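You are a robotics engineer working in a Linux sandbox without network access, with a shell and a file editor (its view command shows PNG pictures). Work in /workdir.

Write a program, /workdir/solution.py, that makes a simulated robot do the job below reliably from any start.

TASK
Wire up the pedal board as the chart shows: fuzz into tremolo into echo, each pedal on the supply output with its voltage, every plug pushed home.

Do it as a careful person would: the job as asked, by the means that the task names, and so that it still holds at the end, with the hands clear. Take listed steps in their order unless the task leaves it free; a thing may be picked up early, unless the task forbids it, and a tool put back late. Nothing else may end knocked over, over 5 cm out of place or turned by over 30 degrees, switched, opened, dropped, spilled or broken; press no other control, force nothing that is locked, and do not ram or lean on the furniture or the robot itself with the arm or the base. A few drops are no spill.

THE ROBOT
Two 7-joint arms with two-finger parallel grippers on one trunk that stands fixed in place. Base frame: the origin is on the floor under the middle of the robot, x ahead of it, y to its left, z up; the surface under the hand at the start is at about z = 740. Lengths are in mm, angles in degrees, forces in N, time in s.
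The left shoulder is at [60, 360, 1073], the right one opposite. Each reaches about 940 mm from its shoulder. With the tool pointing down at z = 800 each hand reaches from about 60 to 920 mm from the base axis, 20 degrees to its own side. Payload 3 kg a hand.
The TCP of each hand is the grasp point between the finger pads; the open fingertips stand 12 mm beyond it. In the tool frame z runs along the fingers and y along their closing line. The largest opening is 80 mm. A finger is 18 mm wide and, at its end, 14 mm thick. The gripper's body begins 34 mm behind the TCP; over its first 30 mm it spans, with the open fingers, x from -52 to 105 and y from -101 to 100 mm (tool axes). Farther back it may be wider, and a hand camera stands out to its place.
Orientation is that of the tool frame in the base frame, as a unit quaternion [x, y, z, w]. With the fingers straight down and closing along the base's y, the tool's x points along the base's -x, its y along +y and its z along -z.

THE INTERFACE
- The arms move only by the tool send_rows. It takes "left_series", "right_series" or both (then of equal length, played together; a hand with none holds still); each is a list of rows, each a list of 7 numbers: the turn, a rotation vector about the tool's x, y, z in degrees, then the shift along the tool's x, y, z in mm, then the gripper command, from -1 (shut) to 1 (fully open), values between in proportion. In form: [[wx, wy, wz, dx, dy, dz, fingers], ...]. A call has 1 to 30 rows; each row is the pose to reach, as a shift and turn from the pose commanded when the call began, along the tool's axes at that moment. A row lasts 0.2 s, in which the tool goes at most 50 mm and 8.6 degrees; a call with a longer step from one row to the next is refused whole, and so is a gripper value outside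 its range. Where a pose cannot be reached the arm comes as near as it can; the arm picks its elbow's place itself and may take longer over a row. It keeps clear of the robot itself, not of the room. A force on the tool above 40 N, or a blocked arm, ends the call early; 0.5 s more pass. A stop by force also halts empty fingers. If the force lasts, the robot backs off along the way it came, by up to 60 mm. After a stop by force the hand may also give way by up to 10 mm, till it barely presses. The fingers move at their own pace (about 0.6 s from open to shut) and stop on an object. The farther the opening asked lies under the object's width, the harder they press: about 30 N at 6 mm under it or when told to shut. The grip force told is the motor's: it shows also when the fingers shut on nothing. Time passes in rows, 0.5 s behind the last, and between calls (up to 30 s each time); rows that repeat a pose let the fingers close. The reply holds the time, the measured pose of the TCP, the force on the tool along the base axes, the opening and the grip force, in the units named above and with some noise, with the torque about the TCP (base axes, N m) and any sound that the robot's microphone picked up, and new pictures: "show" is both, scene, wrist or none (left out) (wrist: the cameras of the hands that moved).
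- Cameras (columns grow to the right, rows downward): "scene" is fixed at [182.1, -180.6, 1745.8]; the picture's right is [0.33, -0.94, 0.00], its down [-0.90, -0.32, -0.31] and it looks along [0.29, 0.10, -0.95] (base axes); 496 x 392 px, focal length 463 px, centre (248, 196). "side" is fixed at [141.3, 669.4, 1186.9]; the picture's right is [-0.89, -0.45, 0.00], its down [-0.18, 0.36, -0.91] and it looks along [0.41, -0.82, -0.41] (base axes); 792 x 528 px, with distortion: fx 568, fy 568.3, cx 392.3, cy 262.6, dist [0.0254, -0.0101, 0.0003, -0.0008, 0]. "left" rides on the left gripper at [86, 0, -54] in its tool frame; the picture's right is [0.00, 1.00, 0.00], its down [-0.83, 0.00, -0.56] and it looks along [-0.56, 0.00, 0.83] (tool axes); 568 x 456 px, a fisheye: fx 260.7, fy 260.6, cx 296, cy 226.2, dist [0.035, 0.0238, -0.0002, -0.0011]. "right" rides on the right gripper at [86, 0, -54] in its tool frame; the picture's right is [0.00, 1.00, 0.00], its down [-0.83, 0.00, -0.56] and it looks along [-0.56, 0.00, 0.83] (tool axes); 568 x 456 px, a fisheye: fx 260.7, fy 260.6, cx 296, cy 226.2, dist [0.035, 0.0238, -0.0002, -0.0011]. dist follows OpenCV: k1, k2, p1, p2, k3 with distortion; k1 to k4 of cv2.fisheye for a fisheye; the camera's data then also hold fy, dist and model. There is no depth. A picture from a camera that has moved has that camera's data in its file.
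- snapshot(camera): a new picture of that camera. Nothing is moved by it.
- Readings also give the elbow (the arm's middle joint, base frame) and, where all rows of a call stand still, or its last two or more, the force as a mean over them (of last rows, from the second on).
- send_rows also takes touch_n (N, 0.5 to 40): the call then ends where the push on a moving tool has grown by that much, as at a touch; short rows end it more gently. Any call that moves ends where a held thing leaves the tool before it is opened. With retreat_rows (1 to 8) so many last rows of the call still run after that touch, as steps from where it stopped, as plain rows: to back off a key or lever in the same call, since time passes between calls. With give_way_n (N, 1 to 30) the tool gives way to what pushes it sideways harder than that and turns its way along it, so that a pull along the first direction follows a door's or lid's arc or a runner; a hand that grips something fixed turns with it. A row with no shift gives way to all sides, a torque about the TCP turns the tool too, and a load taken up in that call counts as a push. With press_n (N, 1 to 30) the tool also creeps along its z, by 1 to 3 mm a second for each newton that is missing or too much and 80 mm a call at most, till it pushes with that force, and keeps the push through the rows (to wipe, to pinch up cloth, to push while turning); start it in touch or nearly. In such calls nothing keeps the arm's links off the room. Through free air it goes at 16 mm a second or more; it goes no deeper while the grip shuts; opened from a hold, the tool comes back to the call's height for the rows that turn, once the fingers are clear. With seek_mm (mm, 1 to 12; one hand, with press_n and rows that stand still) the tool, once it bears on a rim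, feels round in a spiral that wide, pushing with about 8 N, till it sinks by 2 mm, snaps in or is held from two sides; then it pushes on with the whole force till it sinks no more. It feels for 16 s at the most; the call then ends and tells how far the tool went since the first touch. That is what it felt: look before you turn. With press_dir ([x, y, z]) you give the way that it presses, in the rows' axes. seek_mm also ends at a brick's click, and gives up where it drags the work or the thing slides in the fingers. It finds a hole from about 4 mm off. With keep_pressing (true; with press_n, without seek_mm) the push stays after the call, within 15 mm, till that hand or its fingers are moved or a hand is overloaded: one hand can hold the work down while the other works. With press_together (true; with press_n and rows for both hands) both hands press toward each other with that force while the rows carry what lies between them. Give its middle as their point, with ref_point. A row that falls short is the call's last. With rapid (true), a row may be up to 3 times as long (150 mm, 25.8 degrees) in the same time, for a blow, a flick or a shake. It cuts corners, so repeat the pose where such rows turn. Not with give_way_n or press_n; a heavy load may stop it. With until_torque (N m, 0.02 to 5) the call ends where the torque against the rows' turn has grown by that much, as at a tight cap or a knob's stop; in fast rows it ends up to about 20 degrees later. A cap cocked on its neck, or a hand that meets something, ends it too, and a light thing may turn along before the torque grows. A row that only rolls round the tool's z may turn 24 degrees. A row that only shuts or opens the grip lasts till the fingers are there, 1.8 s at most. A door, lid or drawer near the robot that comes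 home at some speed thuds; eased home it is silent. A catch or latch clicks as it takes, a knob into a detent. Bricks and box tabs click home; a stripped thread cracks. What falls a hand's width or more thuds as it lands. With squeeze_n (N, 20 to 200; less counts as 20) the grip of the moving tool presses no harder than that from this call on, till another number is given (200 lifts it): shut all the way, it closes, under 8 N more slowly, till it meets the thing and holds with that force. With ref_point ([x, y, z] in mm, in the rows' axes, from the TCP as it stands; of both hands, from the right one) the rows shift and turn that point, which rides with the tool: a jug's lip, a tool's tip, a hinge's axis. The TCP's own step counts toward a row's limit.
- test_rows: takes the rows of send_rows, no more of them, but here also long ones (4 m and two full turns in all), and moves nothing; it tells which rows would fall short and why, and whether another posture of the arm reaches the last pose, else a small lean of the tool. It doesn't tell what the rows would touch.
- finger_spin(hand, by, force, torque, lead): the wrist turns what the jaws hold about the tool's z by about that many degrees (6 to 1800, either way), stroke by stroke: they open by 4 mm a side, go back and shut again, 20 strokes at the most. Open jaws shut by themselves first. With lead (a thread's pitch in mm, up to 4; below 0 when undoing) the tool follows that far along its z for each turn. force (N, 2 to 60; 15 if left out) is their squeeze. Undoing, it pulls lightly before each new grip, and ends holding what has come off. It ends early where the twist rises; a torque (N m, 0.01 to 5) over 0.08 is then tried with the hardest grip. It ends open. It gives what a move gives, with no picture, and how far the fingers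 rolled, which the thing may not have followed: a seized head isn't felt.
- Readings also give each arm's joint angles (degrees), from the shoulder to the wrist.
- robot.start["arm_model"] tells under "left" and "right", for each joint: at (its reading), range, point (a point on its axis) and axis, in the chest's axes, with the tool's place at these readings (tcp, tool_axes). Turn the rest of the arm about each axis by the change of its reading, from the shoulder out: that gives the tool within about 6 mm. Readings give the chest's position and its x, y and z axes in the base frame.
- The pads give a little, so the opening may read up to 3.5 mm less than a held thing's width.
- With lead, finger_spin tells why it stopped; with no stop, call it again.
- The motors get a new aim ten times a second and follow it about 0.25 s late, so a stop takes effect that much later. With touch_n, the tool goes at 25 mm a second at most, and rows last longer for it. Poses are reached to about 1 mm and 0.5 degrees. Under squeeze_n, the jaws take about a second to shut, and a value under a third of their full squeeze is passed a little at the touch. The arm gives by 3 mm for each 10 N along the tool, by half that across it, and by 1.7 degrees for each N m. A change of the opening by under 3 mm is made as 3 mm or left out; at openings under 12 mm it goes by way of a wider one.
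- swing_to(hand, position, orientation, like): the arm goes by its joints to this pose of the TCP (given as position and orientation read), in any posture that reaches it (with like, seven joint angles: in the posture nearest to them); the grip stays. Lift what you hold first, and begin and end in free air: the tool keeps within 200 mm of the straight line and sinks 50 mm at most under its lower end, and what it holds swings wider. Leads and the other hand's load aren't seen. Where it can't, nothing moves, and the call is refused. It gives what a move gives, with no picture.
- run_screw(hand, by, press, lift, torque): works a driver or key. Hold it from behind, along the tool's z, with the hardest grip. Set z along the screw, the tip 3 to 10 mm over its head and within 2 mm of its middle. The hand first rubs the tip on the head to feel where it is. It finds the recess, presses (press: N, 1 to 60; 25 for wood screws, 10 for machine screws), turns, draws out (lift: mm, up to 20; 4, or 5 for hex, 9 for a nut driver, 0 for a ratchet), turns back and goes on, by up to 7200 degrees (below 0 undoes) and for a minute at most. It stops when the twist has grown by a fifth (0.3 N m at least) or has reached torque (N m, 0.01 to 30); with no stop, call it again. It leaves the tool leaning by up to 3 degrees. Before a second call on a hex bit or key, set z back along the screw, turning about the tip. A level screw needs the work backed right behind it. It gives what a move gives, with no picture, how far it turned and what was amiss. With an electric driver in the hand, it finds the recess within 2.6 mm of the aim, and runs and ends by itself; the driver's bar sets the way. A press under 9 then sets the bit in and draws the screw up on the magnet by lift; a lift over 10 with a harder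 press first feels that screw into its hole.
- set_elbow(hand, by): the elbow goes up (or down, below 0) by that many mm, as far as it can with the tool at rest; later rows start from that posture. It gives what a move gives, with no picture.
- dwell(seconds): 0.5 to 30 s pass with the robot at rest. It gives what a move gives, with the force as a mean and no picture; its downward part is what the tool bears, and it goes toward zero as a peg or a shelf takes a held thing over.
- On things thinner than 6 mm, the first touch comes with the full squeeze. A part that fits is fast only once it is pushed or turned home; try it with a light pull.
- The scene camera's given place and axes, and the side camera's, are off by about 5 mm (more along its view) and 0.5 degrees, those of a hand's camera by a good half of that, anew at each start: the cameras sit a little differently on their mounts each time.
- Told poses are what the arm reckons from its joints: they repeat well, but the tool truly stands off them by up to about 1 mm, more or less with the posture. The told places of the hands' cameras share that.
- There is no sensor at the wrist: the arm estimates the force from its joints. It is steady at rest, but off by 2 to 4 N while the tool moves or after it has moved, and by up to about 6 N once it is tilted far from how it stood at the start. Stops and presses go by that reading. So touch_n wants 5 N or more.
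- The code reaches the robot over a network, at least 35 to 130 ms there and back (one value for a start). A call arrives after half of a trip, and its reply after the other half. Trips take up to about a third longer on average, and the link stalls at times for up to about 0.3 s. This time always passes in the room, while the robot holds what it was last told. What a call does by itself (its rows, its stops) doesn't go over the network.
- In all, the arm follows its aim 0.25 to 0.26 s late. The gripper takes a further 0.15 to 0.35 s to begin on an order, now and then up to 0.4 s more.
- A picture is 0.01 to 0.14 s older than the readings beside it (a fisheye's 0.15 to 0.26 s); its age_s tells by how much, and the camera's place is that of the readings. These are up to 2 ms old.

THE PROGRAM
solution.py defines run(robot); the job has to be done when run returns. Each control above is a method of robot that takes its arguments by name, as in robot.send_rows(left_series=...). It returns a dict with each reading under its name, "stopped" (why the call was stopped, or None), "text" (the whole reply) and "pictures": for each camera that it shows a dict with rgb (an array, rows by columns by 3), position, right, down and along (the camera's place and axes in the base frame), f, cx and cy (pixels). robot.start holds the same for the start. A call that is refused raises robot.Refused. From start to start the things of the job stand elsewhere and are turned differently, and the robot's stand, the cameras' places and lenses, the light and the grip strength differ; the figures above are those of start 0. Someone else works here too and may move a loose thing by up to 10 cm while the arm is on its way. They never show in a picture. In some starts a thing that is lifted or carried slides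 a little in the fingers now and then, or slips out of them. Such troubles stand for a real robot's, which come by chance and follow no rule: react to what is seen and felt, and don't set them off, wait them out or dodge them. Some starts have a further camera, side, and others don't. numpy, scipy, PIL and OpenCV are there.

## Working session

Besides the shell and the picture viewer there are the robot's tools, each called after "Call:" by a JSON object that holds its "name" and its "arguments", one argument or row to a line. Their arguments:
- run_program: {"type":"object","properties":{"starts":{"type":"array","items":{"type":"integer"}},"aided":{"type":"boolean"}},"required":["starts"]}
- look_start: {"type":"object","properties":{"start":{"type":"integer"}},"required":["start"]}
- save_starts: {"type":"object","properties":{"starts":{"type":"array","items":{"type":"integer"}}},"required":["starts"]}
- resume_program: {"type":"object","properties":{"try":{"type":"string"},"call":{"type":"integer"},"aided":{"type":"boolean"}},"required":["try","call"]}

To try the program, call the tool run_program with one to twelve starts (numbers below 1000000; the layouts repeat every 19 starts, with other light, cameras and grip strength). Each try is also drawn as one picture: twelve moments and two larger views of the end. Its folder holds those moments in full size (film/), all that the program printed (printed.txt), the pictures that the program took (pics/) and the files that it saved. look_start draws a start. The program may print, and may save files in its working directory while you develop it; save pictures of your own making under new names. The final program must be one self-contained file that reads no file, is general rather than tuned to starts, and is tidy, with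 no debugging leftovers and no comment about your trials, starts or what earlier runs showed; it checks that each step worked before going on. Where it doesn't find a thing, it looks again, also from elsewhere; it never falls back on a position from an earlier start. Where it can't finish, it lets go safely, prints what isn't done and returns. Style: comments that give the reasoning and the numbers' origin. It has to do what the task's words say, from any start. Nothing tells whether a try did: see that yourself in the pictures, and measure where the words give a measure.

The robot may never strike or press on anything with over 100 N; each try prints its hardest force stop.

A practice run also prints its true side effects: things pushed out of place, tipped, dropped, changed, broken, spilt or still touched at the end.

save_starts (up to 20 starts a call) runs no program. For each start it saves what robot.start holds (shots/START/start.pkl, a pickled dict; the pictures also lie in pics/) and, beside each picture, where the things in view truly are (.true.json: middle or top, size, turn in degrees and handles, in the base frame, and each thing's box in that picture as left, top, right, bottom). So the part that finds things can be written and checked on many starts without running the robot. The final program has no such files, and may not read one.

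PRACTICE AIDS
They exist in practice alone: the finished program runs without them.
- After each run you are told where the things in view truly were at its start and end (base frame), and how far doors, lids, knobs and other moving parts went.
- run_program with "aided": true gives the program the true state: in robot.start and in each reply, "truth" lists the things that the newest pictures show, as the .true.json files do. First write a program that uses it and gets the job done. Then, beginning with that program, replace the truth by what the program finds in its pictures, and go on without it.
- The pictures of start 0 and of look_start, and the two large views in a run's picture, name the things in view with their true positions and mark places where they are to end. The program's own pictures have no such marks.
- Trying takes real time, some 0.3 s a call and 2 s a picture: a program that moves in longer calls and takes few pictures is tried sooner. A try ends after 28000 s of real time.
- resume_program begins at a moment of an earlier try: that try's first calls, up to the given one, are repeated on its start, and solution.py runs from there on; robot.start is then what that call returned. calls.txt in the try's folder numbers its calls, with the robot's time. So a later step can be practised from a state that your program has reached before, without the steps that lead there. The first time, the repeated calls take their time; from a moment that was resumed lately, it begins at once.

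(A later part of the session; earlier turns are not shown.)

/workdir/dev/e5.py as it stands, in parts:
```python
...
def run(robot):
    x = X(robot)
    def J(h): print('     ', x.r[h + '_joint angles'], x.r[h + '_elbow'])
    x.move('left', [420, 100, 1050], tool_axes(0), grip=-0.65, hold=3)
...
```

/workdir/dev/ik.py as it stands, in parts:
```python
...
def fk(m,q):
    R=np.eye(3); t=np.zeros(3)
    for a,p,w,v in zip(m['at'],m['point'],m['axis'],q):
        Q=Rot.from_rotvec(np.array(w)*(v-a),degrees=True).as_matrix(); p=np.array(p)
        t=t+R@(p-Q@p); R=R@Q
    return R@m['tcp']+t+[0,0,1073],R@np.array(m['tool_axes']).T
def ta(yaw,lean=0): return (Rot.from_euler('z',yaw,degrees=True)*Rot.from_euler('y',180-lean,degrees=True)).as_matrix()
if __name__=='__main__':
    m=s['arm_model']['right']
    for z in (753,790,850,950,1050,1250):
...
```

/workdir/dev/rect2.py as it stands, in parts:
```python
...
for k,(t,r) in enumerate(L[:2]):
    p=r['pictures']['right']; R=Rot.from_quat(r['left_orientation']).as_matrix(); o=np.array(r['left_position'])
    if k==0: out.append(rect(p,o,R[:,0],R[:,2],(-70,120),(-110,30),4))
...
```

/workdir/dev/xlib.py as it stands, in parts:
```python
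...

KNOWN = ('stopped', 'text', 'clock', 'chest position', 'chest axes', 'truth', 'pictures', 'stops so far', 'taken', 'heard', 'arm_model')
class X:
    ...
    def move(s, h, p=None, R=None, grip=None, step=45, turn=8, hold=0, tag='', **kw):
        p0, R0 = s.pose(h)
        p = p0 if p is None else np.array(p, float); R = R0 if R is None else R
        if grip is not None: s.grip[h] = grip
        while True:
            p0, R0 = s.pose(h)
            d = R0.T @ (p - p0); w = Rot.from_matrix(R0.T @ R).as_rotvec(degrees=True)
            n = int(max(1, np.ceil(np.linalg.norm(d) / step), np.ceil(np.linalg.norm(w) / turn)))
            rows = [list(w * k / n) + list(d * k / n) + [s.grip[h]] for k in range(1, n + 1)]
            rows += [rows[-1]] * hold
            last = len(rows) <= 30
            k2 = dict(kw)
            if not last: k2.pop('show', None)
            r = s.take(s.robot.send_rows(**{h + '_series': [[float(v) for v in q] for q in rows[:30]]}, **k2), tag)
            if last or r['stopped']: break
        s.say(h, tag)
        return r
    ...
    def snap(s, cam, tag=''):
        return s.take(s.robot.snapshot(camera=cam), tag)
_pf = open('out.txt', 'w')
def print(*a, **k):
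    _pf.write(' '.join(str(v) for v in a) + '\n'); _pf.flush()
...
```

```bash
cd /workdir && df -h . | tail -1; du -sh runs/006_start0 runs/006_start0/*; python3 -c "import torch" ; python3 -c "import sklearn"; python3 -c "import skimage"; python3 -c "import numba"; python3 --version; which pyflakes flake8 gcc
```

```text
/dev/vda        252G  1.6G   80G   2% /
39M	runs/006_start0
Python 3.13.15Traceback (most recent call last):
  File "<string>", line 1, in <module>
    import torch
ModuleNotFoundError: No module named 'torch'
Traceback (most recent call last):
  File "<string>", line 1, in <module>
    import sklearn
ModuleNotFoundError: No module named 'sklearn'
Traceback (most recent call last):
  File "<string>", line 1, in <module>
    import skimage
ModuleNotFoundError: No module named 'skimage'
Traceback (most recent call last):
  File "<string>", line 1, in <module>
    import numba
ModuleNotFoundError: No module named 'numba'
which: no pyflakes in (/usr/local/sbin:/usr/local/bin:/usr/sbin:/usr/bin:/sbin:/bin)
which: no flake8 in (/usr/local/sbin:/usr/local/bin:/usr/sbin:/usr/bin:/sbin:/bin)
which: no gcc in (/usr/local/sbin:/usr/local/bin:/usr/sbin:/usr/bin:/sbin:/bin)
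```

```bash
cd /workdir/dev && cat > p1_base.py <<'E'
"""Wire up the pedal board: fuzz into tremolo into echo, each pedal on its own supply voltage."""
import itertools
from dataclasses import dataclass, field

import cv2
import numpy as np
from scipy import ndimage
from scipy.optimize import least_squares
from scipy.spatial.transform import Rotation

# ---------------------------------------------------------------------------------------------
# Dimensions, in mm and degrees, measured in rectified hand-camera pictures.
# Board coordinates: a runs from the jack faces into the board, b along them to the left, and
# heights count from the table.
# ---------------------------------------------------------------------------------------------
UP = np.array([0.0, 0.0, 1.0])
TABLE_Z = 740.0                 # as given; the pictures and a touch of the fingers refine it

BOXES = {"supply": 165.0, "echo": 55.0, "fuzz": -55.0, "tremolo": -165.0}    # b of their middles
BOX_HUES = {"echo": 170.0, "fuzz": 24.0, "tremolo": 272.0}                   # teal, orange, purple
BOX_WIDTH, BOX_DEPTH, BOX_TOP = 94.0, 120.0, 66.0
PLATE = (-3.0, 131.0, -222.0, 222.0)    # the plate under the boxes: a from, a to, b from, b to
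KNOB_FRONT, KNOB_TOP = 26.0, 80.0
JACK_HEIGHT = 40.0
# Each jack by its printed label: b of its middle and the radius of its white ring.
JACKS = {
    "supply 9 V": (197.0, 7.8), "supply 12 V": (165.0, 7.8), "supply 18 V": (133.0, 7.8),
    "echo IN": (86.0, 9.3), "echo 12 V": (55.0, 7.8), "echo OUT": (24.0, 9.3),
    "fuzz IN": (-24.0, 9.3), "fuzz 9 V": (-55.0, 7.8), "fuzz OUT": (-86.0, 9.3),
    "tremolo IN": (-134.0, 9.3), "tremolo 18 V": (-165.0, 7.8), "tremolo OUT": (-196.0, 9.3),
}
HOLE_RADIUS = 3.5

FINGERTIP = 12.5                # beyond the TCP
FINGER_HALF_WIDTH = 9.0
FINGER_THICKNESS = 14.0
CAMERA_IN_TOOL = np.array([86.0, 0.0, -54.0])


class Trouble(Exception):
    """A step did not work out; the message says which."""


def unit(heading):
    angle = np.radians(heading)
    return np.stack([np.cos(angle), np.sin(angle), np.zeros_like(angle)], -1)


def heading_of(vector):
    return float(np.degrees(np.arctan2(vector[1], vector[0])))


def wrapped(angle):
    return (angle + 180.0) % 360.0 - 180.0


def tool_axes(heading, lean=0.0):
    """The tool's axes as columns. The hand camera is behind the fingers and looks along
    `heading`; with a `lean` the fingers point that much forward of straight down."""
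    return Rotation.from_euler("yz", [180.0 - lean, heading], degrees=True).as_matrix()


# ---------------------------------------------------------------------------------------------
# Pictures
# ---------------------------------------------------------------------------------------------
class View:
    """A hand camera's picture. `mount` corrects the told camera pose: a shift along the
    camera's own axes and a turn about them."""

    RIM = 1.03      # rad off the axis; the lens's dark rim begins a little farther out

    def __init__(self, picture, mount):
        self.picture = picture
        self.rgb = picture["rgb"]
        told = np.array([picture["right"], picture["down"], picture["along"]], float)
        self.position = np.asarray(picture["position"], float) + mount[:3] @ told
        self.axes = Rotation.from_rotvec(mount[3:], degrees=True).as_matrix() @ told

    def pixels(self, points):
        """Columns and rows of points in the base frame, by OpenCV's fisheye model."""
        picture = self.picture
        local = (np.asarray(points, float) - self.position) @ self.axes.T
        off_axis = np.hypot(local[..., 0], local[..., 1]) + 1e-9
        angle = np.arctan2(off_axis, local[..., 2])
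        scale = angle * np.polyval([*picture["dist"][::-1], 1.0], angle ** 2) / off_axis
        return np.stack([picture["cx"] + picture["f"] * scale * local[..., 0],
                         picture["cy"] + picture["fy"] * scale * local[..., 1]], -1)

    def sample(self, points, image):
        """The values of `image`, which has the picture's size, at a 2-D array of points."""
        where = self.pixels(points).astype(np.float32)
        return cv2.remap(image, where[..., 0], where[..., 1], cv2.INTER_LINEAR)

    def hues(self):
        return cv2.cvtColor(self.rgb.astype(np.float32) / 255.0, cv2.COLOR_RGB2HSV)

    def whiteness(self):
        """The weakest colour channel: high on the rings, low on all four boxes."""
        return self.rgb.min(axis=2).astype(np.float32)


# ---------------------------------------------------------------------------------------------
# The board
# ---------------------------------------------------------------------------------------------
@dataclass
class Board:
    origin: np.ndarray      # on the table, under the middle of the row of jack faces
    heading: float          # the way that plugs go in

    def point(self, a, b, height=0.0):
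        a, b, height = (np.asarray(v, float)[..., None] for v in (a, b, height))
        return self.origin + a * unit(self.heading) + b * unit(self.heading + 90.0) + height * UP

    def coordinates(self, points):
        offset = np.asarray(points, float) - self.origin
        return offset @ unit(self.heading), offset @ unit(self.heading + 90.0), offset[..., 2]

    def jack(self, name):
        return self.point(0.0, JACKS[name][0], JACK_HEIGHT)


def board_by_colour(view):
    """The board to within some 20 mm, from the teal, orange and purple boxes in their order.
    The chart has the same colours, but it stands higher, so its spacing doesn't fit."""
    cell = 5.0
    x, y = np.meshgrid(np.arange(250.0, 1100.0, cell), np.arange(-650.0, 650.0, cell), indexing="ij")
    halfway_up = np.stack([x, y, np.full_like(x, TABLE_Z + 43.0)], -1)
    hue, saturation, value = np.moveaxis(view.hues(), 2, 0)
    covers = {}
    for name, box_hue in BOX_HUES.items():
        # The table's wood has nearly the orange's hue, but half its saturation.
        least, spread = (0.68, 12.0) if name == "fuzz" else (0.3, 25.0)
        mask = (abs(wrapped(hue - box_hue)) < spread) & (saturation > least) & (value > 0.1)
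        cover = view.sample(halfway_up, mask.astype(np.float32))
        covers[name] = ndimage.uniform_filter(cover, (BOX_DEPTH / cell + 4, BOX_WIDTH / cell))
    best, board = 0.0, None
    for heading in np.arange(-45.0, 45.1, 1.5):
        score = sum(ndimage.shift(cover, -BOXES[name] * unit(heading + 90.0)[:2] / cell, order=1)
                    for name, cover in covers.items())
        cell_at = np.unravel_index(score.argmax(), score.shape)
        if score[cell_at] > best:
            middle = np.array([x[cell_at], y[cell_at], TABLE_Z])
            best, board = score[cell_at], Board(middle - BOX_DEPTH / 2 * unit(heading), heading)
    return board if best > 1.2 else None    # of 3 for three boxes that are colour all over


def board_by_rings(view, rough):
    """The board to within 2 mm: the pose near `rough` that puts most white rings where seen."""
    white = cv2.GaussianBlur(view.whiteness(), (0, 0), 0.7)
    turn = np.radians(np.arange(0, 360, 60))
    jack_b, radius = np.array(list(JACKS.values())).T[:, :, None]
    # Per jack: six points on the ring, six just outside it and its middle.
    radii = np.concatenate([np.tile((radius + HOLE_RADIUS) / 2, 6), np.tile(radius + 3.0, 6), 0 * radius], 1)
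    turn = np.r_[turn, turn, 0.0]
    shifts = np.array([[x, y, 0.0] for x in np.arange(-36, 37, 2.0) for y in np.arange(-36, 37, 2.0)])
    best, board = 0.0, rough
    for heading in rough.heading + np.arange(-8.0, 8.1, 0.75):
        pattern = Board(rough.origin, heading).point(0.0, jack_b + radii * np.cos(turn),
                                                     JACK_HEIGHT + radii * np.sin(turn))
        seen = view.sample(shifts[:, None] + pattern.reshape(-1, 3), white).reshape(len(shifts), 12, 13)
        ring = np.sort(seen[..., :6], axis=2)[..., :3].mean(2)
        contrast = ring - np.maximum(seen[..., 6:12].mean(2), seen[..., 12])
        score = np.clip(contrast, 0, None).sum(1)
        if score.max() > best:
            best, board = score.max(), Board(rough.origin + shifts[score.argmax()], heading)
    return board


def find_rings(view, board, reach):
    """The pixels of all free jacks that are seen within `reach` mm of where `board` has them."""
    per_mm, half = 3.0, 11.0
    white = view.whiteness()
    span = np.arange(-round(half * per_mm), round(half * per_mm) + 1) / per_mm
    distance = np.hypot(span[:, None], span)
    span = np.arange(-round((half + reach) * per_mm), round((half + reach) * per_mm) + 1) / per_mm
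    found = {}
    for name, (b, radius) in JACKS.items():
        face = board.point(0.0, b + span[None, :], JACK_HEIGHT + span[:, None])
        size = np.linalg.norm(view.pixels(board.point(0.0, b + np.array([1, 0]), JACK_HEIGHT + np.array([0, 1])))
                              - view.pixels(board.jack(name)), axis=1).min()
        if size < 0.55:     # px per mm: any smaller and the hole blurs away
            continue
        ring = ((distance > HOLE_RADIUS) & (distance < radius)).astype(np.float32)
        ring = cv2.GaussianBlur(ring, (0, 0), 0.8 * per_mm / size)
        match = cv2.matchTemplate(view.sample(face, white), ring, cv2.TM_CCOEFF_NORMED)
        row, column = np.unravel_index(match.argmax(), match.shape)
        if match[row, column] < 0.88 or not (0 < row < len(match) - 1 and 0 < column < len(match) - 1):
            continue
        height = (row + peak_offset(match[row - 1:row + 2, column]) - len(match) // 2) / per_mm
        along = (column + peak_offset(match[row, column - 1:column + 2]) - len(match) // 2) / per_mm
        found[name] = view.pixels(board.point(0.0, b + along, JACK_HEIGHT + height))
    return found


def peak_offset(three):
    """Where a parabola through three values peaks, from the middle one."""
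    return 0.5 * (three[0] - three[2]) / min(three[0] - 2 * three[1] + three[2], -1e-9)


def fit_board(pictures, board, mount, free_mount):
    """The board's pose, and if asked the camera's mount too, that best explain the rings in
    the pictures. Gives them, the number of rings used and the median miss in px."""
    def unpack(values):
        return Board(values[:3], values[3]), (values[4:] if free_mount else mount)

    values = np.r_[board.origin, board.heading, mount if free_mount else []]
    for reach in (9.0, 3.0):
        board, mount = unpack(values)
        rings = [find_rings(View(picture, mount), board, reach) for picture in pictures]
        count = sum(map(len, rings))
        if count < 3:
            return board, mount, count, np.inf
        table = board.origin[2]

        def misses(trial):
            trial_board, trial_mount = unpack(trial)
            parts = [(View(picture, trial_mount).pixels([trial_board.jack(name) for name in seen])
                      - list(seen.values())).ravel() for picture, seen in zip(pictures, rings) if seen]
            # The mount is told to about 3 mm and 0.3 degrees, a ring is seen to about 0.3 px.
            priors = trial_mount * np.repeat([0.1, 1.0], 3) if free_mount else [3.0 * (trial[2] - table)]
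            return np.concatenate([*parts, priors])

        result = least_squares(misses, values, loss="soft_l1", f_scale=0.4, diff_step=None)
        values = result.x
    return *unpack(values), count, float(np.median(abs(result.fun[:2 * count])))


# ---------------------------------------------------------------------------------------------
# The arms
# ---------------------------------------------------------------------------------------------
class Arm:
    """One arm. Its poses are a TCP position, a heading and a lean (see `tool_axes`)."""

    def __init__(self, robot, readings, side):
        self.robot, self.readings, self.side = robot, readings, side
        self.sign = 1.0 if side == "left" else -1.0
        self.model = robot.start["arm_model"][side]
        self.chest = np.array(robot.start["chest position"], float)
        self.shoulder = self.chest + self.model["point"][0]
        self.opening = 80.0         # as last asked for
        self.mount = np.zeros(6)    # see View
        self.board = None           # as this arm sees it: the two arms differ by about 1 mm

    def reading(self, name):
        return np.array(self.readings[f"{self.side}_{name}"], float)

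    @property
    def position(self):
        return self.reading("position")

    @property
    def axes(self):
        return Rotation.from_quat(self.reading("orientation")).as_matrix()

    @property
    def heading(self):
        """Counted on from zero the way the wrist has turned, so it may pass 180 degrees."""
        by_wrist = heading_of(self.position - self.shoulder) + self.sign * self.reading("joint angles")[6]
        return by_wrist + wrapped(heading_of(self.axes[:, 1]) - 90.0 - by_wrist)

    @property
    def lean(self):
        fingers = self.axes[:, 2]
        return float(np.degrees(np.arctan2(fingers @ unit(self.heading), -fingers[2])))

    def wrist_heading(self, position, heading):
        """Of the headings a full turn apart, the one nearest the middle of the wrist's range."""
        middle = heading_of(position - self.shoulder) + self.sign * np.mean(self.model["range"][6])
        return middle + wrapped(heading - middle)

    def kinematics(self, angles):
        """The TCP, the tool's axes and the Jacobian (per radian) at these joint angles."""
        model = self.model
        turns = Rotation.from_rotvec(np.array(model["axis"]) * (angles - model["at"])[:, None],
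                                     degrees=True).as_matrix()
        turned, shift, points, axes = np.eye(3), self.chest, [], []
        for turn, point, axis in zip(turns, model["point"], model["axis"]):
            points.append(turned @ point + shift)
            axes.append(turned @ axis)
            turned = turned @ turn
            shift = points[-1] - turned @ point
        tcp = turned @ model["tcp"] + shift
        jacobian = np.hstack([np.cross(axes, tcp - points), axes]).T
        return tcp, turned @ np.array(model["tool_axes"]).T, jacobian

    def posture(self, position, heading, lean):
        """Joint angles for the pose with the elbow as high as the joints' ranges let it be,
        or None. The elbow keeps 45 degrees of bend, as a straight arm feels forces poorly."""
        low, high = (np.array(self.model["range"]) + [4.0, -4.0]).T
        low[3] = 45.0
        bearing = heading_of(position - self.shoulder)
        wrist = self.sign * (self.wrist_heading(position, heading) - bearing)
        angles = np.clip([-self.sign * bearing, 25.0, 0.0, 120.0, 0.0, 35.0, wrist], low, high)
        axes, weights = tool_axes(heading, lean), np.repeat([0.003, 1.0], 3)
        for _ in range(40):
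            tcp, tool, jacobian = self.kinematics(angles)
            miss = np.r_[position - tcp, Rotation.from_matrix(axes @ tool.T).as_rotvec()] * weights
            if np.linalg.norm(miss) < 0.002:
                return angles
            jacobian = jacobian * weights[:, None]
            free = np.array([1.0, 1.0, 0.3, 1.0, 1.0, 1.0, 1.0])
            for _ in range(2):      # the second time without the joints that are at their ends
                reduced = jacobian * free
                step = free * np.degrees(reduced.T @ np.linalg.solve(reduced @ reduced.T + 1e-4 * np.eye(6), miss))
                free = free * ~((angles <= low) & (step < 0) | (angles >= high) & (step > 0))
            angles = np.clip(angles + step * min(1.0, 20.0 / max(abs(step).max(), 1e-9)), low, high)
        return None

    def call(self, control, **arguments):
        reply = getattr(self.robot, control)(**arguments)
        self.readings.update(reply)
        return reply

    def rows(self, poses, **options):
        """Play poses (position, axes), one a row."""
        position, axes = self.position, self.axes
        fingers = self.opening / 40.0 - 1.0
        series = [[*Rotation.from_matrix(axes.T @ turn).as_rotvec(degrees=True).tolist(),
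                   *(axes.T @ (point - position)).tolist(), fingers] for point, turn in poses]
        return self.call("send_rows", **{f"{self.side}_series": series}, **options)

    def move(self, position=None, heading=None, lean=None, pace=40.0, rest=0, **options):
        """Go straight to a pose at `pace` mm a row, then stand for `rest` rows. A `heading`
        is taken as it is, so that it also sets which way round the wrist turns."""
        start = np.r_[self.position, self.heading, self.lean]
        goal = np.r_[start[:3] if position is None else position,
                     start[3] if heading is None else heading, start[4] if lean is None else lean]
        turn_pace = np.clip(pace / 5.0, 2.0, 7.5)
        count = int(max(1, np.ceil(np.linalg.norm((goal - start)[:3]) / pace),
                        np.ceil(np.linalg.norm((goal - start)[3:]) / turn_pace)))
        poses = [(step[:3], tool_axes(*step[3:])) for step in np.linspace(start, goal, count + 1)[1:]]
        show = options.pop("show", None)
        while len(poses) > 22:      # a call then turns less than half a turn
            reply = self.rows(poses[:20], **options)
            if reply["stopped"]:
                return reply
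            poses = poses[20:]
        return self.rows(poses + poses[-1:] * rest, **options, **({"show": show} if show else {}))

    def fingers(self, opening):
        """Open to that width, or shut for 0; the rows give the fingers their second."""
        self.opening = opening
        return self.rows([(self.position, self.axes)] * 4)

    def look(self, position=None, heading=None, lean=None, pace=40.0):
        """Go to a pose and take a picture. A picture is up to 0.26 s older than the camera
        pose told with it, hence the rest."""
        reply = self.move(position, heading, lean, pace, rest=3, show="wrist")
        if self.side not in reply["pictures"]:
            reply = self.call("snapshot", camera=self.side)
        return View(reply["pictures"][self.side], self.mount)
E
cat > devlog.py <<'E'


# ---- development only ----
import pickle as _pickle, time as _time, builtins as _b
_pf = open('out.txt', 'w')
def dbg(*a):
    _pf.write(' '.join(str(v) for v in a) + '\n'); _pf.flush()
np.set_printoptions(precision=1, suppress=True, linewidth=200)
class Logged:
    def __init__(s, robot):
        s._r = robot; s.start = robot.start; s.Refused = robot.Refused; s.n = 0; s.k = 0; s.tag = ''; s.last = dict(robot.start); s.extra = {}
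        s.f = open('log.pks', 'wb')
    def __getattr__(s, name):
        def f(**kw):
            r = getattr(s._r, name)(**kw)
            if name != 'test_rows':
                s.n += 1
                s.last.update(r)
                if r.get('pictures'):
                    _pickle.dump((s.tag, s.n, {k: v for k, v in s.last.items() if k != 'arm_model'}, dict(s.extra)), s.f); s.f.flush(); s.k += len(r['pictures'])
                if r.get('stopped') or r.get('heard'): dbg('      call', s.n, name, 't', r['clock'], r.get('heard', ''), '|', (r.get('stopped') or '')[:130])
            return r
        return f
E
cat > t_board.py <<'E'
from p1_base import *
import pickle,time
L=pickle.load(open('../runs/003_start0/log.pkl','rb'))
for H in ('left','right'):
    P=[r['pictures'][H] for t,r in L if H in r['pictures']]
    t=time.time(); b=board_by_colour(View(P[0],np.zeros(6))); print(b,time.time()-t)
    t=time.time(); b=board_by_rings(View(P[11],np.zeros(6)),b); print(b,time.time()-t)
    t=time.time(); print(fit_board(P,b,np.zeros(6),True),time.time()-t)
class R: start=pickle.load(open('../shots/0/start.pkl','rb'))
for side in ('left','right'):
    a=Arm(R,dict(R.start),side); print(a.heading,a.lean)
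    t=time.time()
    for p,h,l in (([450,200,753],90,0),([450,200,753],120,0),([450,200,753],135,0),([480,-50,753],115,0),([284,-433,753],163,0),([284,-433,753],163,20),([630,220,788],2,0),([630,220,788],2,10),([630,220,788],2,20),([450,-400,753],225,0)):
        q=a.posture(np.array(p,float),h,l); print(p,h,l,None if q is None else q.round())
    print(time.time()-t)
E
python3 t_board.py
```

```text
Board(origin=array([560.32868628,  -6.2717078 , 740.        ]), heading=np.float64(6.0)) 0.14920306205749512
Board(origin=array([546.32868628,  -8.2717078 , 740.        ]), heading=np.float64(4.75)) 0.3653702735900879
(Board(origin=array([547.88784864,  -6.63007561, 739.69367092]), heading=np.float64(4.423623714836059)), array([ 1.08155527,  1.36295971,  0.84504477,  0.05587565, -0.08198534,
       -0.37632113]), 92, 0.13764598393922256) 0.7516088485717773
Board(origin=array([551.31114396, -12.47470145, 740.        ]), heading=np.float64(12.0)) 0.13095664978027344
Board(origin=array([547.31114396,  -4.47470145, 740.        ]), heading=np.float64(4.0)) 0.338472843170166
(Board(origin=array([546.73204377,  -6.58302006, 739.61832082]), heading=np.float64(4.452709928796517)), array([ 0.27802752, -0.4660749 ,  2.73304431,  0.09953862,  0.23054577,
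        0.11838048]), 92, 0.14448109115052432) 0.7571473121643066
0.11459152082900559 0.0
[450, 200, 753] 90 0 [ 22.  23.   0. 149.   0.   7. 112.]
[450, 200, 753] 120 0 [   6.   24.   10.  148.  -28.    9. -197.]
[450, 200, 753] 135 0 [  22.   23.    0.  149.    0.    7. -203.]
[480, -50, 753] 115 0 [  44.   38.    0.  117.    0.   25. -201.]
[284, -433, 753] 163 0 None
[284, -433, 753] 163 20 None
[630, 220, 788] 2 0 [ 14.  33.   0. 118.   0.  29.  16.]
[630, 220, 788] 2 10 [ 15.  32.  -1. 125.  -8.  14.  23.]
[630, 220, 788] 2 20 [ 21.  33. -10. 128. -24.  -0.  40.]
[450, -400, 753] 225 0 None
0.032440900802612305
3.552713678800501e-15 0.0
[450, 200, 753] 90 0 [ 55.  50.   0.  93.  -0.  38. -35.]
[450, 200, 753] 120 0 [ 55.  50.   0.  93.  -0.  38. -65.]
[450, 200, 753] 135 0 [ 55.  50.   0.  93.  -0.  38. -80.]
[480, -50, 753] 115 0 [ 36.  32.  -0. 130.  -0.  18. -79.]
[284, -433, 753] 163 0 [  26.   33.  -55.  170.  -70.  -28. -119.]
[284, -433, 753] 163 20 [ -18.   13.   -0.  169.   -1.   19. -180.]
[630, 220, 788] 2 0 None
[630, 220, 788] 2 10 [47. 71. -1. 49. -8. 54. 49.]
[630, 220, 788] 2 20 [ 49.  65.  -2.  61. -19.  41.  59.]
[450, -400, 753] 225 0 [ 10.  22.  -9. 152.  33.   6. 105.]
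0.0199739933013916
```

```bash
cd /workdir && ls -la . dev runs | head -80 && cat dev/p1_base.py
```

```text
.:
total 44
drwxr-xr-x  8 agent agent 4096 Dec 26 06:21 .
drwxr-xr-x 22 root  root  4096 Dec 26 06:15 ..
drwxr-xr-x  2 agent agent 4096 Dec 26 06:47 dev
drwxr-xr-x  2 agent agent 4096 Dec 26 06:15 pics
drwxr-xr-x  8 agent agent 4096 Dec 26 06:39 runs
drwxr-xr-x 21 agent agent 4096 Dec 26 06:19 shots
-rw-r--r--  1 agent agent 4601 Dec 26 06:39 solution.py
drwxr-xr-x  3 agent agent 4096 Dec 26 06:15 start0
-rw-r--r--  1 agent agent  691 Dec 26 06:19 tab.py
drwxr-xr-x  2 agent agent 4096 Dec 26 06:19 view

dev:
total 100
drwxr-xr-x 2 agent agent  4096 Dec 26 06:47 .
drwxr-xr-x 8 agent agent  4096 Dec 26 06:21 ..
-rw-r--r-- 1 agent agent   487 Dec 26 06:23 ba1.pkl
-rw-r--r-- 1 agent agent  1866 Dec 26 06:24 ba1.py
-rw-r--r-- 1 agent agent   487 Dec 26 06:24 ba_left.pkl
-rw-r--r-- 1 agent agent   487 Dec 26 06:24 ba_right.pkl
-rw-r--r-- 1 agent agent  1433 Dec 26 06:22 cam.py
-rw-r--r-- 1 agent agent  1057 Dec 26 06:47 devlog.py
-rw-r--r-- 1 agent agent  1163 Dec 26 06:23 e1.py
-rw-r--r-- 1 agent agent  1421 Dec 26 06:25 e2.py
-rw-r--r-- 1 agent agent  1684 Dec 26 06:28 e3.py
-rw-r--r-- 1 agent agent  1974 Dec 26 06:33 e4.py
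-rw-r--r-- 1 agent agent  1878 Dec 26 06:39 e5.py
-rw-r--r-- 1 agent agent  1080 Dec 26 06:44 ik.py
-rw-r--r-- 1 agent agent 17996 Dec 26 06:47 p1_base.py
-rw-r--r-- 1 agent agent  1421 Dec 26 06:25 rect1.py
-rw-r--r-- 1 agent agent   472 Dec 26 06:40 rect2.py
-rw-r--r-- 1 agent agent   853 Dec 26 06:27 sheet.py
-rw-r--r-- 1 agent agent   948 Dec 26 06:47 t_board.py
-rw-r--r-- 1 agent agent   788 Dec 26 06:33 tab2.py
-rw-r--r-- 1 agent agent  2723 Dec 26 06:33 xlib.py

runs:
total 32
drwxr-xr-x 8 agent agent 4096 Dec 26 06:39 .
drwxr-xr-x 8 agent agent 4096 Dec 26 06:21 ..
drwxr-xr-x 4 agent agent 4096 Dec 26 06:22 002_start0
drwxr-xr-x 4 agent agent 4096 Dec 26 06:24 003_start0
drwxr-xr-x 4 agent agent 4096 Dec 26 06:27 004_start0
drwxr-xr-x 4 agent agent 4096 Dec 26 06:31 005_start0
drwxr-xr-x 4 agent agent 4096 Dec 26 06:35 006_start0
drwxr-xr-x 4 agent agent 4096 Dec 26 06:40 007_start0
"""Wire up the pedal board: fuzz into tremolo into echo, each pedal on its own supply voltage."""
import itertools
from dataclasses import dataclass, field

import cv2
import numpy as np
from scipy import ndimage
from scipy.optimize import least_squares
from scipy.spatial.transform import Rotation

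# ---------------------------------------------------------------------------------------------
# Dimensions, in mm and degrees, measured in rectified hand-camera pictures.
# Board coordinates: a runs from the jack faces into the board, b along them to the left, and
# heights count from the table.
# ---------------------------------------------------------------------------------------------
UP = np.array([0.0, 0.0, 1.0])
TABLE_Z = 740.0                 # as given; the pictures and a touch of the fingers refine it

BOXES = {"supply": 165.0, "echo": 55.0, "fuzz": -55.0, "tremolo": -165.0}    # b of their middles
BOX_HUES = {"echo": 170.0, "fuzz": 24.0, "tremolo": 272.0}                   # teal, orange, purple
BOX_WIDTH, BOX_DEPTH, BOX_TOP = 94.0, 120.0, 66.0
PLATE = (-3.0, 131.0, -222.0, 222.0)    # the plate under the boxes: a from, a to, b from, b to
KNOB_FRONT, KNOB_TOP = 26.0, 80.0
JACK_HEIGHT = 40.0
# Each jack by its printed label: b of its middle and the radius of its white ring.
JACKS = {
    "supply 9 V": (197.0, 7.8), "supply 12 V": (165.0, 7.8), "supply 18 V": (133.0, 7.8),
    "echo IN": (86.0, 9.3), "echo 12 V": (55.0, 7.8), "echo OUT": (24.0, 9.3),
    "fuzz IN": (-24.0, 9.3), "fuzz 9 V": (-55.0, 7.8), "fuzz OUT": (-86.0, 9.3),
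    "tremolo IN": (-134.0, 9.3), "tremolo 18 V": (-165.0, 7.8), "tremolo OUT": (-196.0, 9.3),
}
HOLE_RADIUS = 3.5

FINGERTIP = 12.5                # beyond the TCP
FINGER_HALF_WIDTH = 9.0
FINGER_THICKNESS = 14.0
CAMERA_IN_TOOL = np.array([86.0, 0.0, -54.0])


class Trouble(Exception):
    """A step did not work out; the message says which."""


def unit(heading):
    angle = np.radians(heading)
    return np.stack([np.cos(angle), np.sin(angle), np.zeros_like(angle)], -1)


def heading_of(vector):
    return float(np.degrees(np.arctan2(vector[1], vector[0])))


def wrapped(angle):
    return (angle + 180.0) % 360.0 - 180.0


def tool_axes(heading, lean=0.0):
    """The tool's axes as columns. The hand camera is behind the fingers and looks along
    `heading`; with a `lean` the fingers point that much forward of straight down."""
    return Rotation.from_euler("yz", [180.0 - lean, heading], degrees=True).as_matrix()


# ---------------------------------------------------------------------------------------------
# Pictures
# ---------------------------------------------------------------------------------------------
class View:
    """A hand camera's picture. `mount` corrects the told camera pose: a shift along the
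    camera's own axes and a turn about them."""

    RIM = 1.03      # rad off the axis; the lens's dark rim begins a little farther out

    def __init__(self, picture, mount):
        self.picture = picture
        self.rgb = picture["rgb"]
        told = np.array([picture["right"], picture["down"], picture["along"]], float)
        self.position = np.asarray(picture["position"], float) + mount[:3] @ told
        self.axes = Rotation.from_rotvec(mount[3:], degrees=True).as_matrix() @ told

    def pixels(self, points):
        """Columns and rows of points in the base frame, by OpenCV's fisheye model."""
        picture = self.picture
        local = (np.asarray(points, float) - self.position) @ self.axes.T
        off_axis = np.hypot(local[..., 0], local[..., 1]) + 1e-9
        angle = np.arctan2(off_axis, local[..., 2])
        scale = angle * np.polyval([*picture["dist"][::-1], 1.0], angle ** 2) / off_axis
        return np.stack([picture["cx"] + picture["f"] * scale * local[..., 0],
                         picture["cy"] + picture["fy"] * scale * local[..., 1]], -1)

    def sample(self, points, image):
        """The values of `image`, which has the picture's size, at a 2-D array of points."""
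        where = self.pixels(points).astype(np.float32)
        return cv2.remap(image, where[..., 0], where[..., 1], cv2.INTER_LINEAR)

    def hues(self):
        return cv2.cvtColor(self.rgb.astype(np.float32) / 255.0, cv2.COLOR_RGB2HSV)

    def whiteness(self):
        """The weakest colour channel: high on the rings, low on all four boxes."""
        return self.rgb.min(axis=2).astype(np.float32)


# ---------------------------------------------------------------------------------------------
# The board
# ---------------------------------------------------------------------------------------------
@dataclass
class Board:
    origin: np.ndarray      # on the table, under the middle of the row of jack faces
    heading: float          # the way that plugs go in

    def point(self, a, b, height=0.0):
        a, b, height = (np.asarray(v, float)[..., None] for v in (a, b, height))
        return self.origin + a * unit(self.heading) + b * unit(self.heading + 90.0) + height * UP

    def coordinates(self, points):
        offset = np.asarray(points, float) - self.origin
        return offset @ unit(self.heading), offset @ unit(self.heading + 90.0), offset[..., 2]

    def jack(self, name):
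        return self.point(0.0, JACKS[name][0], JACK_HEIGHT)


def board_by_colour(view):
    """The board to within some 20 mm, from the teal, orange and purple boxes in their order.
    The chart has the same colours, but it stands higher, so its spacing doesn't fit."""
    cell = 5.0
    x, y = np.meshgrid(np.arange(250.0, 1100.0, cell), np.arange(-650.0, 650.0, cell), indexing="ij")
    halfway_up = np.stack([x, y, np.full_like(x, TABLE_Z + 43.0)], -1)
    hue, saturation, value = np.moveaxis(view.hues(), 2, 0)
    covers = {}
    for name, box_hue in BOX_HUES.items():
        # The table's wood has nearly the orange's hue, but half its saturation.
        least, spread = (0.68, 12.0) if name == "fuzz" else (0.3, 25.0)
        mask = (abs(wrapped(hue - box_hue)) < spread) & (saturation > least) & (value > 0.1)
        cover = view.sample(halfway_up, mask.astype(np.float32))
        covers[name] = ndimage.uniform_filter(cover, (BOX_DEPTH / cell + 4, BOX_WIDTH / cell))
    best, board = 0.0, None
    for heading in np.arange(-45.0, 45.1, 1.5):
        score = sum(ndimage.shift(cover, -BOXES[name] * unit(heading + 90.0)[:2] / cell, order=1)
                    for name, cover in covers.items())
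        cell_at = np.unravel_index(score.argmax(), score.shape)
        if score[cell_at] > best:
            middle = np.array([x[cell_at], y[cell_at], TABLE_Z])
            best, board = score[cell_at], Board(middle - BOX_DEPTH / 2 * unit(heading), heading)
    return board if best > 1.2 else None    # of 3 for three boxes that are colour all over


def board_by_rings(view, rough):
    """The board to within 2 mm: the pose near `rough` that puts most white rings where seen."""
    white = cv2.GaussianBlur(view.whiteness(), (0, 0), 0.7)
    turn = np.radians(np.arange(0, 360, 60))
    jack_b, radius = np.array(list(JACKS.values())).T[:, :, None]
    # Per jack: six points on the ring, six just outside it and its middle.
    radii = np.concatenate([np.tile((radius + HOLE_RADIUS) / 2, 6), np.tile(radius + 3.0, 6), 0 * radius], 1)
    turn = np.r_[turn, turn, 0.0]
    shifts = np.array([[x, y, 0.0] for x in np.arange(-36, 37, 2.0) for y in np.arange(-36, 37, 2.0)])
    best, board = 0.0, rough
    for heading in rough.heading + np.arange(-8.0, 8.1, 0.75):
        pattern = Board(rough.origin, heading).point(0.0, jack_b + radii * np.cos(turn),
                                                     JACK_HEIGHT + radii * np.sin(turn))
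        seen = view.sample(shifts[:, None] + pattern.reshape(-1, 3), white).reshape(len(shifts), 12, 13)
        ring = np.sort(seen[..., :6], axis=2)[..., :3].mean(2)
        contrast = ring - np.maximum(seen[..., 6:12].mean(2), seen[..., 12])
        score = np.clip(contrast, 0, None).sum(1)
        if score.max() > best:
            best, board = score.max(), Board(rough.origin + shifts[score.argmax()], heading)
    return board


def find_rings(view, board, reach):
    """The pixels of all free jacks that are seen within `reach` mm of where `board` has them."""
    per_mm, half = 3.0, 11.0
    white = view.whiteness()
    span = np.arange(-round(half * per_mm), round(half * per_mm) + 1) / per_mm
    distance = np.hypot(span[:, None], span)
    span = np.arange(-round((half + reach) * per_mm), round((half + reach) * per_mm) + 1) / per_mm
    found = {}
    for name, (b, radius) in JACKS.items():
        face = board.point(0.0, b + span[None, :], JACK_HEIGHT + span[:, None])
        size = np.linalg.norm(view.pixels(board.point(0.0, b + np.array([1, 0]), JACK_HEIGHT + np.array([0, 1])))
                              - view.pixels(board.jack(name)), axis=1).min()
        if size < 0.55:     # px per mm: any smaller and the hole blurs away
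            continue
        ring = ((distance > HOLE_RADIUS) & (distance < radius)).astype(np.float32)
        ring = cv2.GaussianBlur(ring, (0, 0), 0.8 * per_mm / size)
        match = cv2.matchTemplate(view.sample(face, white), ring, cv2.TM_CCOEFF_NORMED)
        row, column = np.unravel_index(match.argmax(), match.shape)
        if match[row, column] < 0.88 or not (0 < row < len(match) - 1 and 0 < column < len(match) - 1):
            continue
        height = (row + peak_offset(match[row - 1:row + 2, column]) - len(match) // 2) / per_mm
        along = (column + peak_offset(match[row, column - 1:column + 2]) - len(match) // 2) / per_mm
        found[name] = view.pixels(board.point(0.0, b + along, JACK_HEIGHT + height))
    return found


def peak_offset(three):
    """Where a parabola through three values peaks, from the middle one."""
    return 0.5 * (three[0] - three[2]) / min(three[0] - 2 * three[1] + three[2], -1e-9)


def fit_board(pictures, board, mount, free_mount):
    """The board's pose, and if asked the camera's mount too, that best explain the rings in
    the pictures. Gives them, the number of rings used and the median miss in px."""
    def unpack(values):
        return Board(values[:3], values[3]), (values[4:] if free_mount else mount)

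    values = np.r_[board.origin, board.heading, mount if free_mount else []]
    for reach in (9.0, 3.0):
        board, mount = unpack(values)
        rings = [find_rings(View(picture, mount), board, reach) for picture in pictures]
        count = sum(map(len, rings))
        if count < 3:
            return board, mount, count, np.inf
        table = board.origin[2]

        def misses(trial):
            trial_board, trial_mount = unpack(trial)
            parts = [(View(picture, trial_mount).pixels([trial_board.jack(name) for name in seen])
                      - list(seen.values())).ravel() for picture, seen in zip(pictures, rings) if seen]
            # The mount is told to about 3 mm and 0.3 degrees, a ring is seen to about 0.3 px.
            priors = trial_mount * np.repeat([0.1, 1.0], 3) if free_mount else [3.0 * (trial[2] - table)]
            return np.concatenate([*parts, priors])

        result = least_squares(misses, values, loss="soft_l1", f_scale=0.4, diff_step=None)
        values = result.x
    return *unpack(values), count, float(np.median(abs(result.fun[:2 * count])))


# ---------------------------------------------------------------------------------------------
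# The arms
# ---------------------------------------------------------------------------------------------
class Arm:
    """One arm. Its poses are a TCP position, a heading and a lean (see `tool_axes`)."""

    def __init__(self, robot, readings, side):
        self.robot, self.readings, self.side = robot, readings, side
        self.sign = 1.0 if side == "left" else -1.0
        self.model = robot.start["arm_model"][side]
        self.chest = np.array(robot.start["chest position"], float)
        self.shoulder = self.chest + self.model["point"][0]
        self.opening = 80.0         # as last asked for
        self.mount = np.zeros(6)    # see View
        self.board = None           # as this arm sees it: the two arms differ by about 1 mm

    def reading(self, name):
        return np.array(self.readings[f"{self.side}_{name}"], float)

    @property
    def position(self):
        return self.reading("position")

    @property
    def axes(self):
        return Rotation.from_quat(self.reading("orientation")).as_matrix()

    @property
    def heading(self):
        """Counted on from zero the way the wrist has turned, so it may pass 180 degrees."""
        by_wrist = heading_of(self.position - self.shoulder) + self.sign * self.reading("joint angles")[6]
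        return by_wrist + wrapped(heading_of(self.axes[:, 1]) - 90.0 - by_wrist)

    @property
    def lean(self):
        fingers = self.axes[:, 2]
        return float(np.degrees(np.arctan2(fingers @ unit(self.heading), -fingers[2])))

    def wrist_heading(self, position, heading):
        """Of the headings a full turn apart, the one nearest the middle of the wrist's range."""
        middle = heading_of(position - self.shoulder) + self.sign * np.mean(self.model["range"][6])
        return middle + wrapped(heading - middle)

    def kinematics(self, angles):
        """The TCP, the tool's axes and the Jacobian (per radian) at these joint angles."""
        model = self.model
        turns = Rotation.from_rotvec(np.array(model["axis"]) * (angles - model["at"])[:, None],
                                     degrees=True).as_matrix()
        turned, shift, points, axes = np.eye(3), self.chest, [], []
        for turn, point, axis in zip(turns, model["point"], model["axis"]):
            points.append(turned @ point + shift)
            axes.append(turned @ axis)
            turned = turned @ turn
            shift = points[-1] - turned @ point
        tcp = turned @ model["tcp"] + shift
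        jacobian = np.hstack([np.cross(axes, tcp - points), axes]).T
        return tcp, turned @ np.array(model["tool_axes"]).T, jacobian

    def posture(self, position, heading, lean):
        """Joint angles for the pose with the elbow as high as the joints' ranges let it be,
        or None. The elbow keeps 45 degrees of bend, as a straight arm feels forces poorly."""
        low, high = (np.array(self.model["range"]) + [4.0, -4.0]).T
        low[3] = 45.0
        bearing = heading_of(position - self.shoulder)
        wrist = self.sign * (self.wrist_heading(position, heading) - bearing)
        angles = np.clip([-self.sign * bearing, 25.0, 0.0, 120.0, 0.0, 35.0, wrist], low, high)
        axes, weights = tool_axes(heading, lean), np.repeat([0.003, 1.0], 3)
        for _ in range(40):
            tcp, tool, jacobian = self.kinematics(angles)
            miss = np.r_[position - tcp, Rotation.from_matrix(axes @ tool.T).as_rotvec()] * weights
            if np.linalg.norm(miss) < 0.002:
                return angles
            jacobian = jacobian * weights[:, None]
            free = np.array([1.0, 1.0, 0.3, 1.0, 1.0, 1.0, 1.0])
            for _ in range(2):      # the second time without the joints that are at their ends
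                reduced = jacobian * free
                step = free * np.degrees(reduced.T @ np.linalg.solve(reduced @ reduced.T + 1e-4 * np.eye(6), miss))
                free = free * ~((angles <= low) & (step < 0) | (angles >= high) & (step > 0))
            angles = np.clip(angles + step * min(1.0, 20.0 / max(abs(step).max(), 1e-9)), low, high)
        return None

    def call(self, control, **arguments):
        reply = getattr(self.robot, control)(**arguments)
        self.readings.update(reply)
        return reply

    def rows(self, poses, **options):
        """Play poses (position, axes), one a row."""
        position, axes = self.position, self.axes
        fingers = self.opening / 40.0 - 1.0
        series = [[*Rotation.from_matrix(axes.T @ turn).as_rotvec(degrees=True).tolist(),
                   *(axes.T @ (point - position)).tolist(), fingers] for point, turn in poses]
        return self.call("send_rows", **{f"{self.side}_series": series}, **options)

    def move(self, position=None, heading=None, lean=None, pace=40.0, rest=0, **options):
        """Go straight to a pose at `pace` mm a row, then stand for `rest` rows. A `heading`
        is taken as it is, so that it also sets which way round the wrist turns."""
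        start = np.r_[self.position, self.heading, self.lean]
        goal = np.r_[start[:3] if position is None else position,
                     start[3] if heading is None else heading, start[4] if lean is None else lean]
        turn_pace = np.clip(pace / 5.0, 2.0, 7.5)
        count = int(max(1, np.ceil(np.linalg.norm((goal - start)[:3]) / pace),
                        np.ceil(np.linalg.norm((goal - start)[3:]) / turn_pace)))
        poses = [(step[:3], tool_axes(*step[3:])) for step in np.linspace(start, goal, count + 1)[1:]]
        show = options.pop("show", None)
        while len(poses) > 22:      # a call then turns less than half a turn
            reply = self.rows(poses[:20], **options)
            if reply["stopped"]:
                return reply
            poses = poses[20:]
        return self.rows(poses + poses[-1:] * rest, **options, **({"show": show} if show else {}))

    def fingers(self, opening):
        """Open to that width, or shut for 0; the rows give the fingers their second."""
        self.opening = opening
        return self.rows([(self.position, self.axes)] * 4)

    def look(self, position=None, heading=None, lean=None, pace=40.0):
        """Go to a pose and take a picture. A picture is up to 0.26 s older than the camera
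        pose told with it, hence the rest."""
        reply = self.move(position, heading, lean, pace, rest=3, show="wrist")
        if self.side not in reply["pictures"]:
            reply = self.call("snapshot", camera=self.side)
        return View(reply["pictures"][self.side], self.mount)
```

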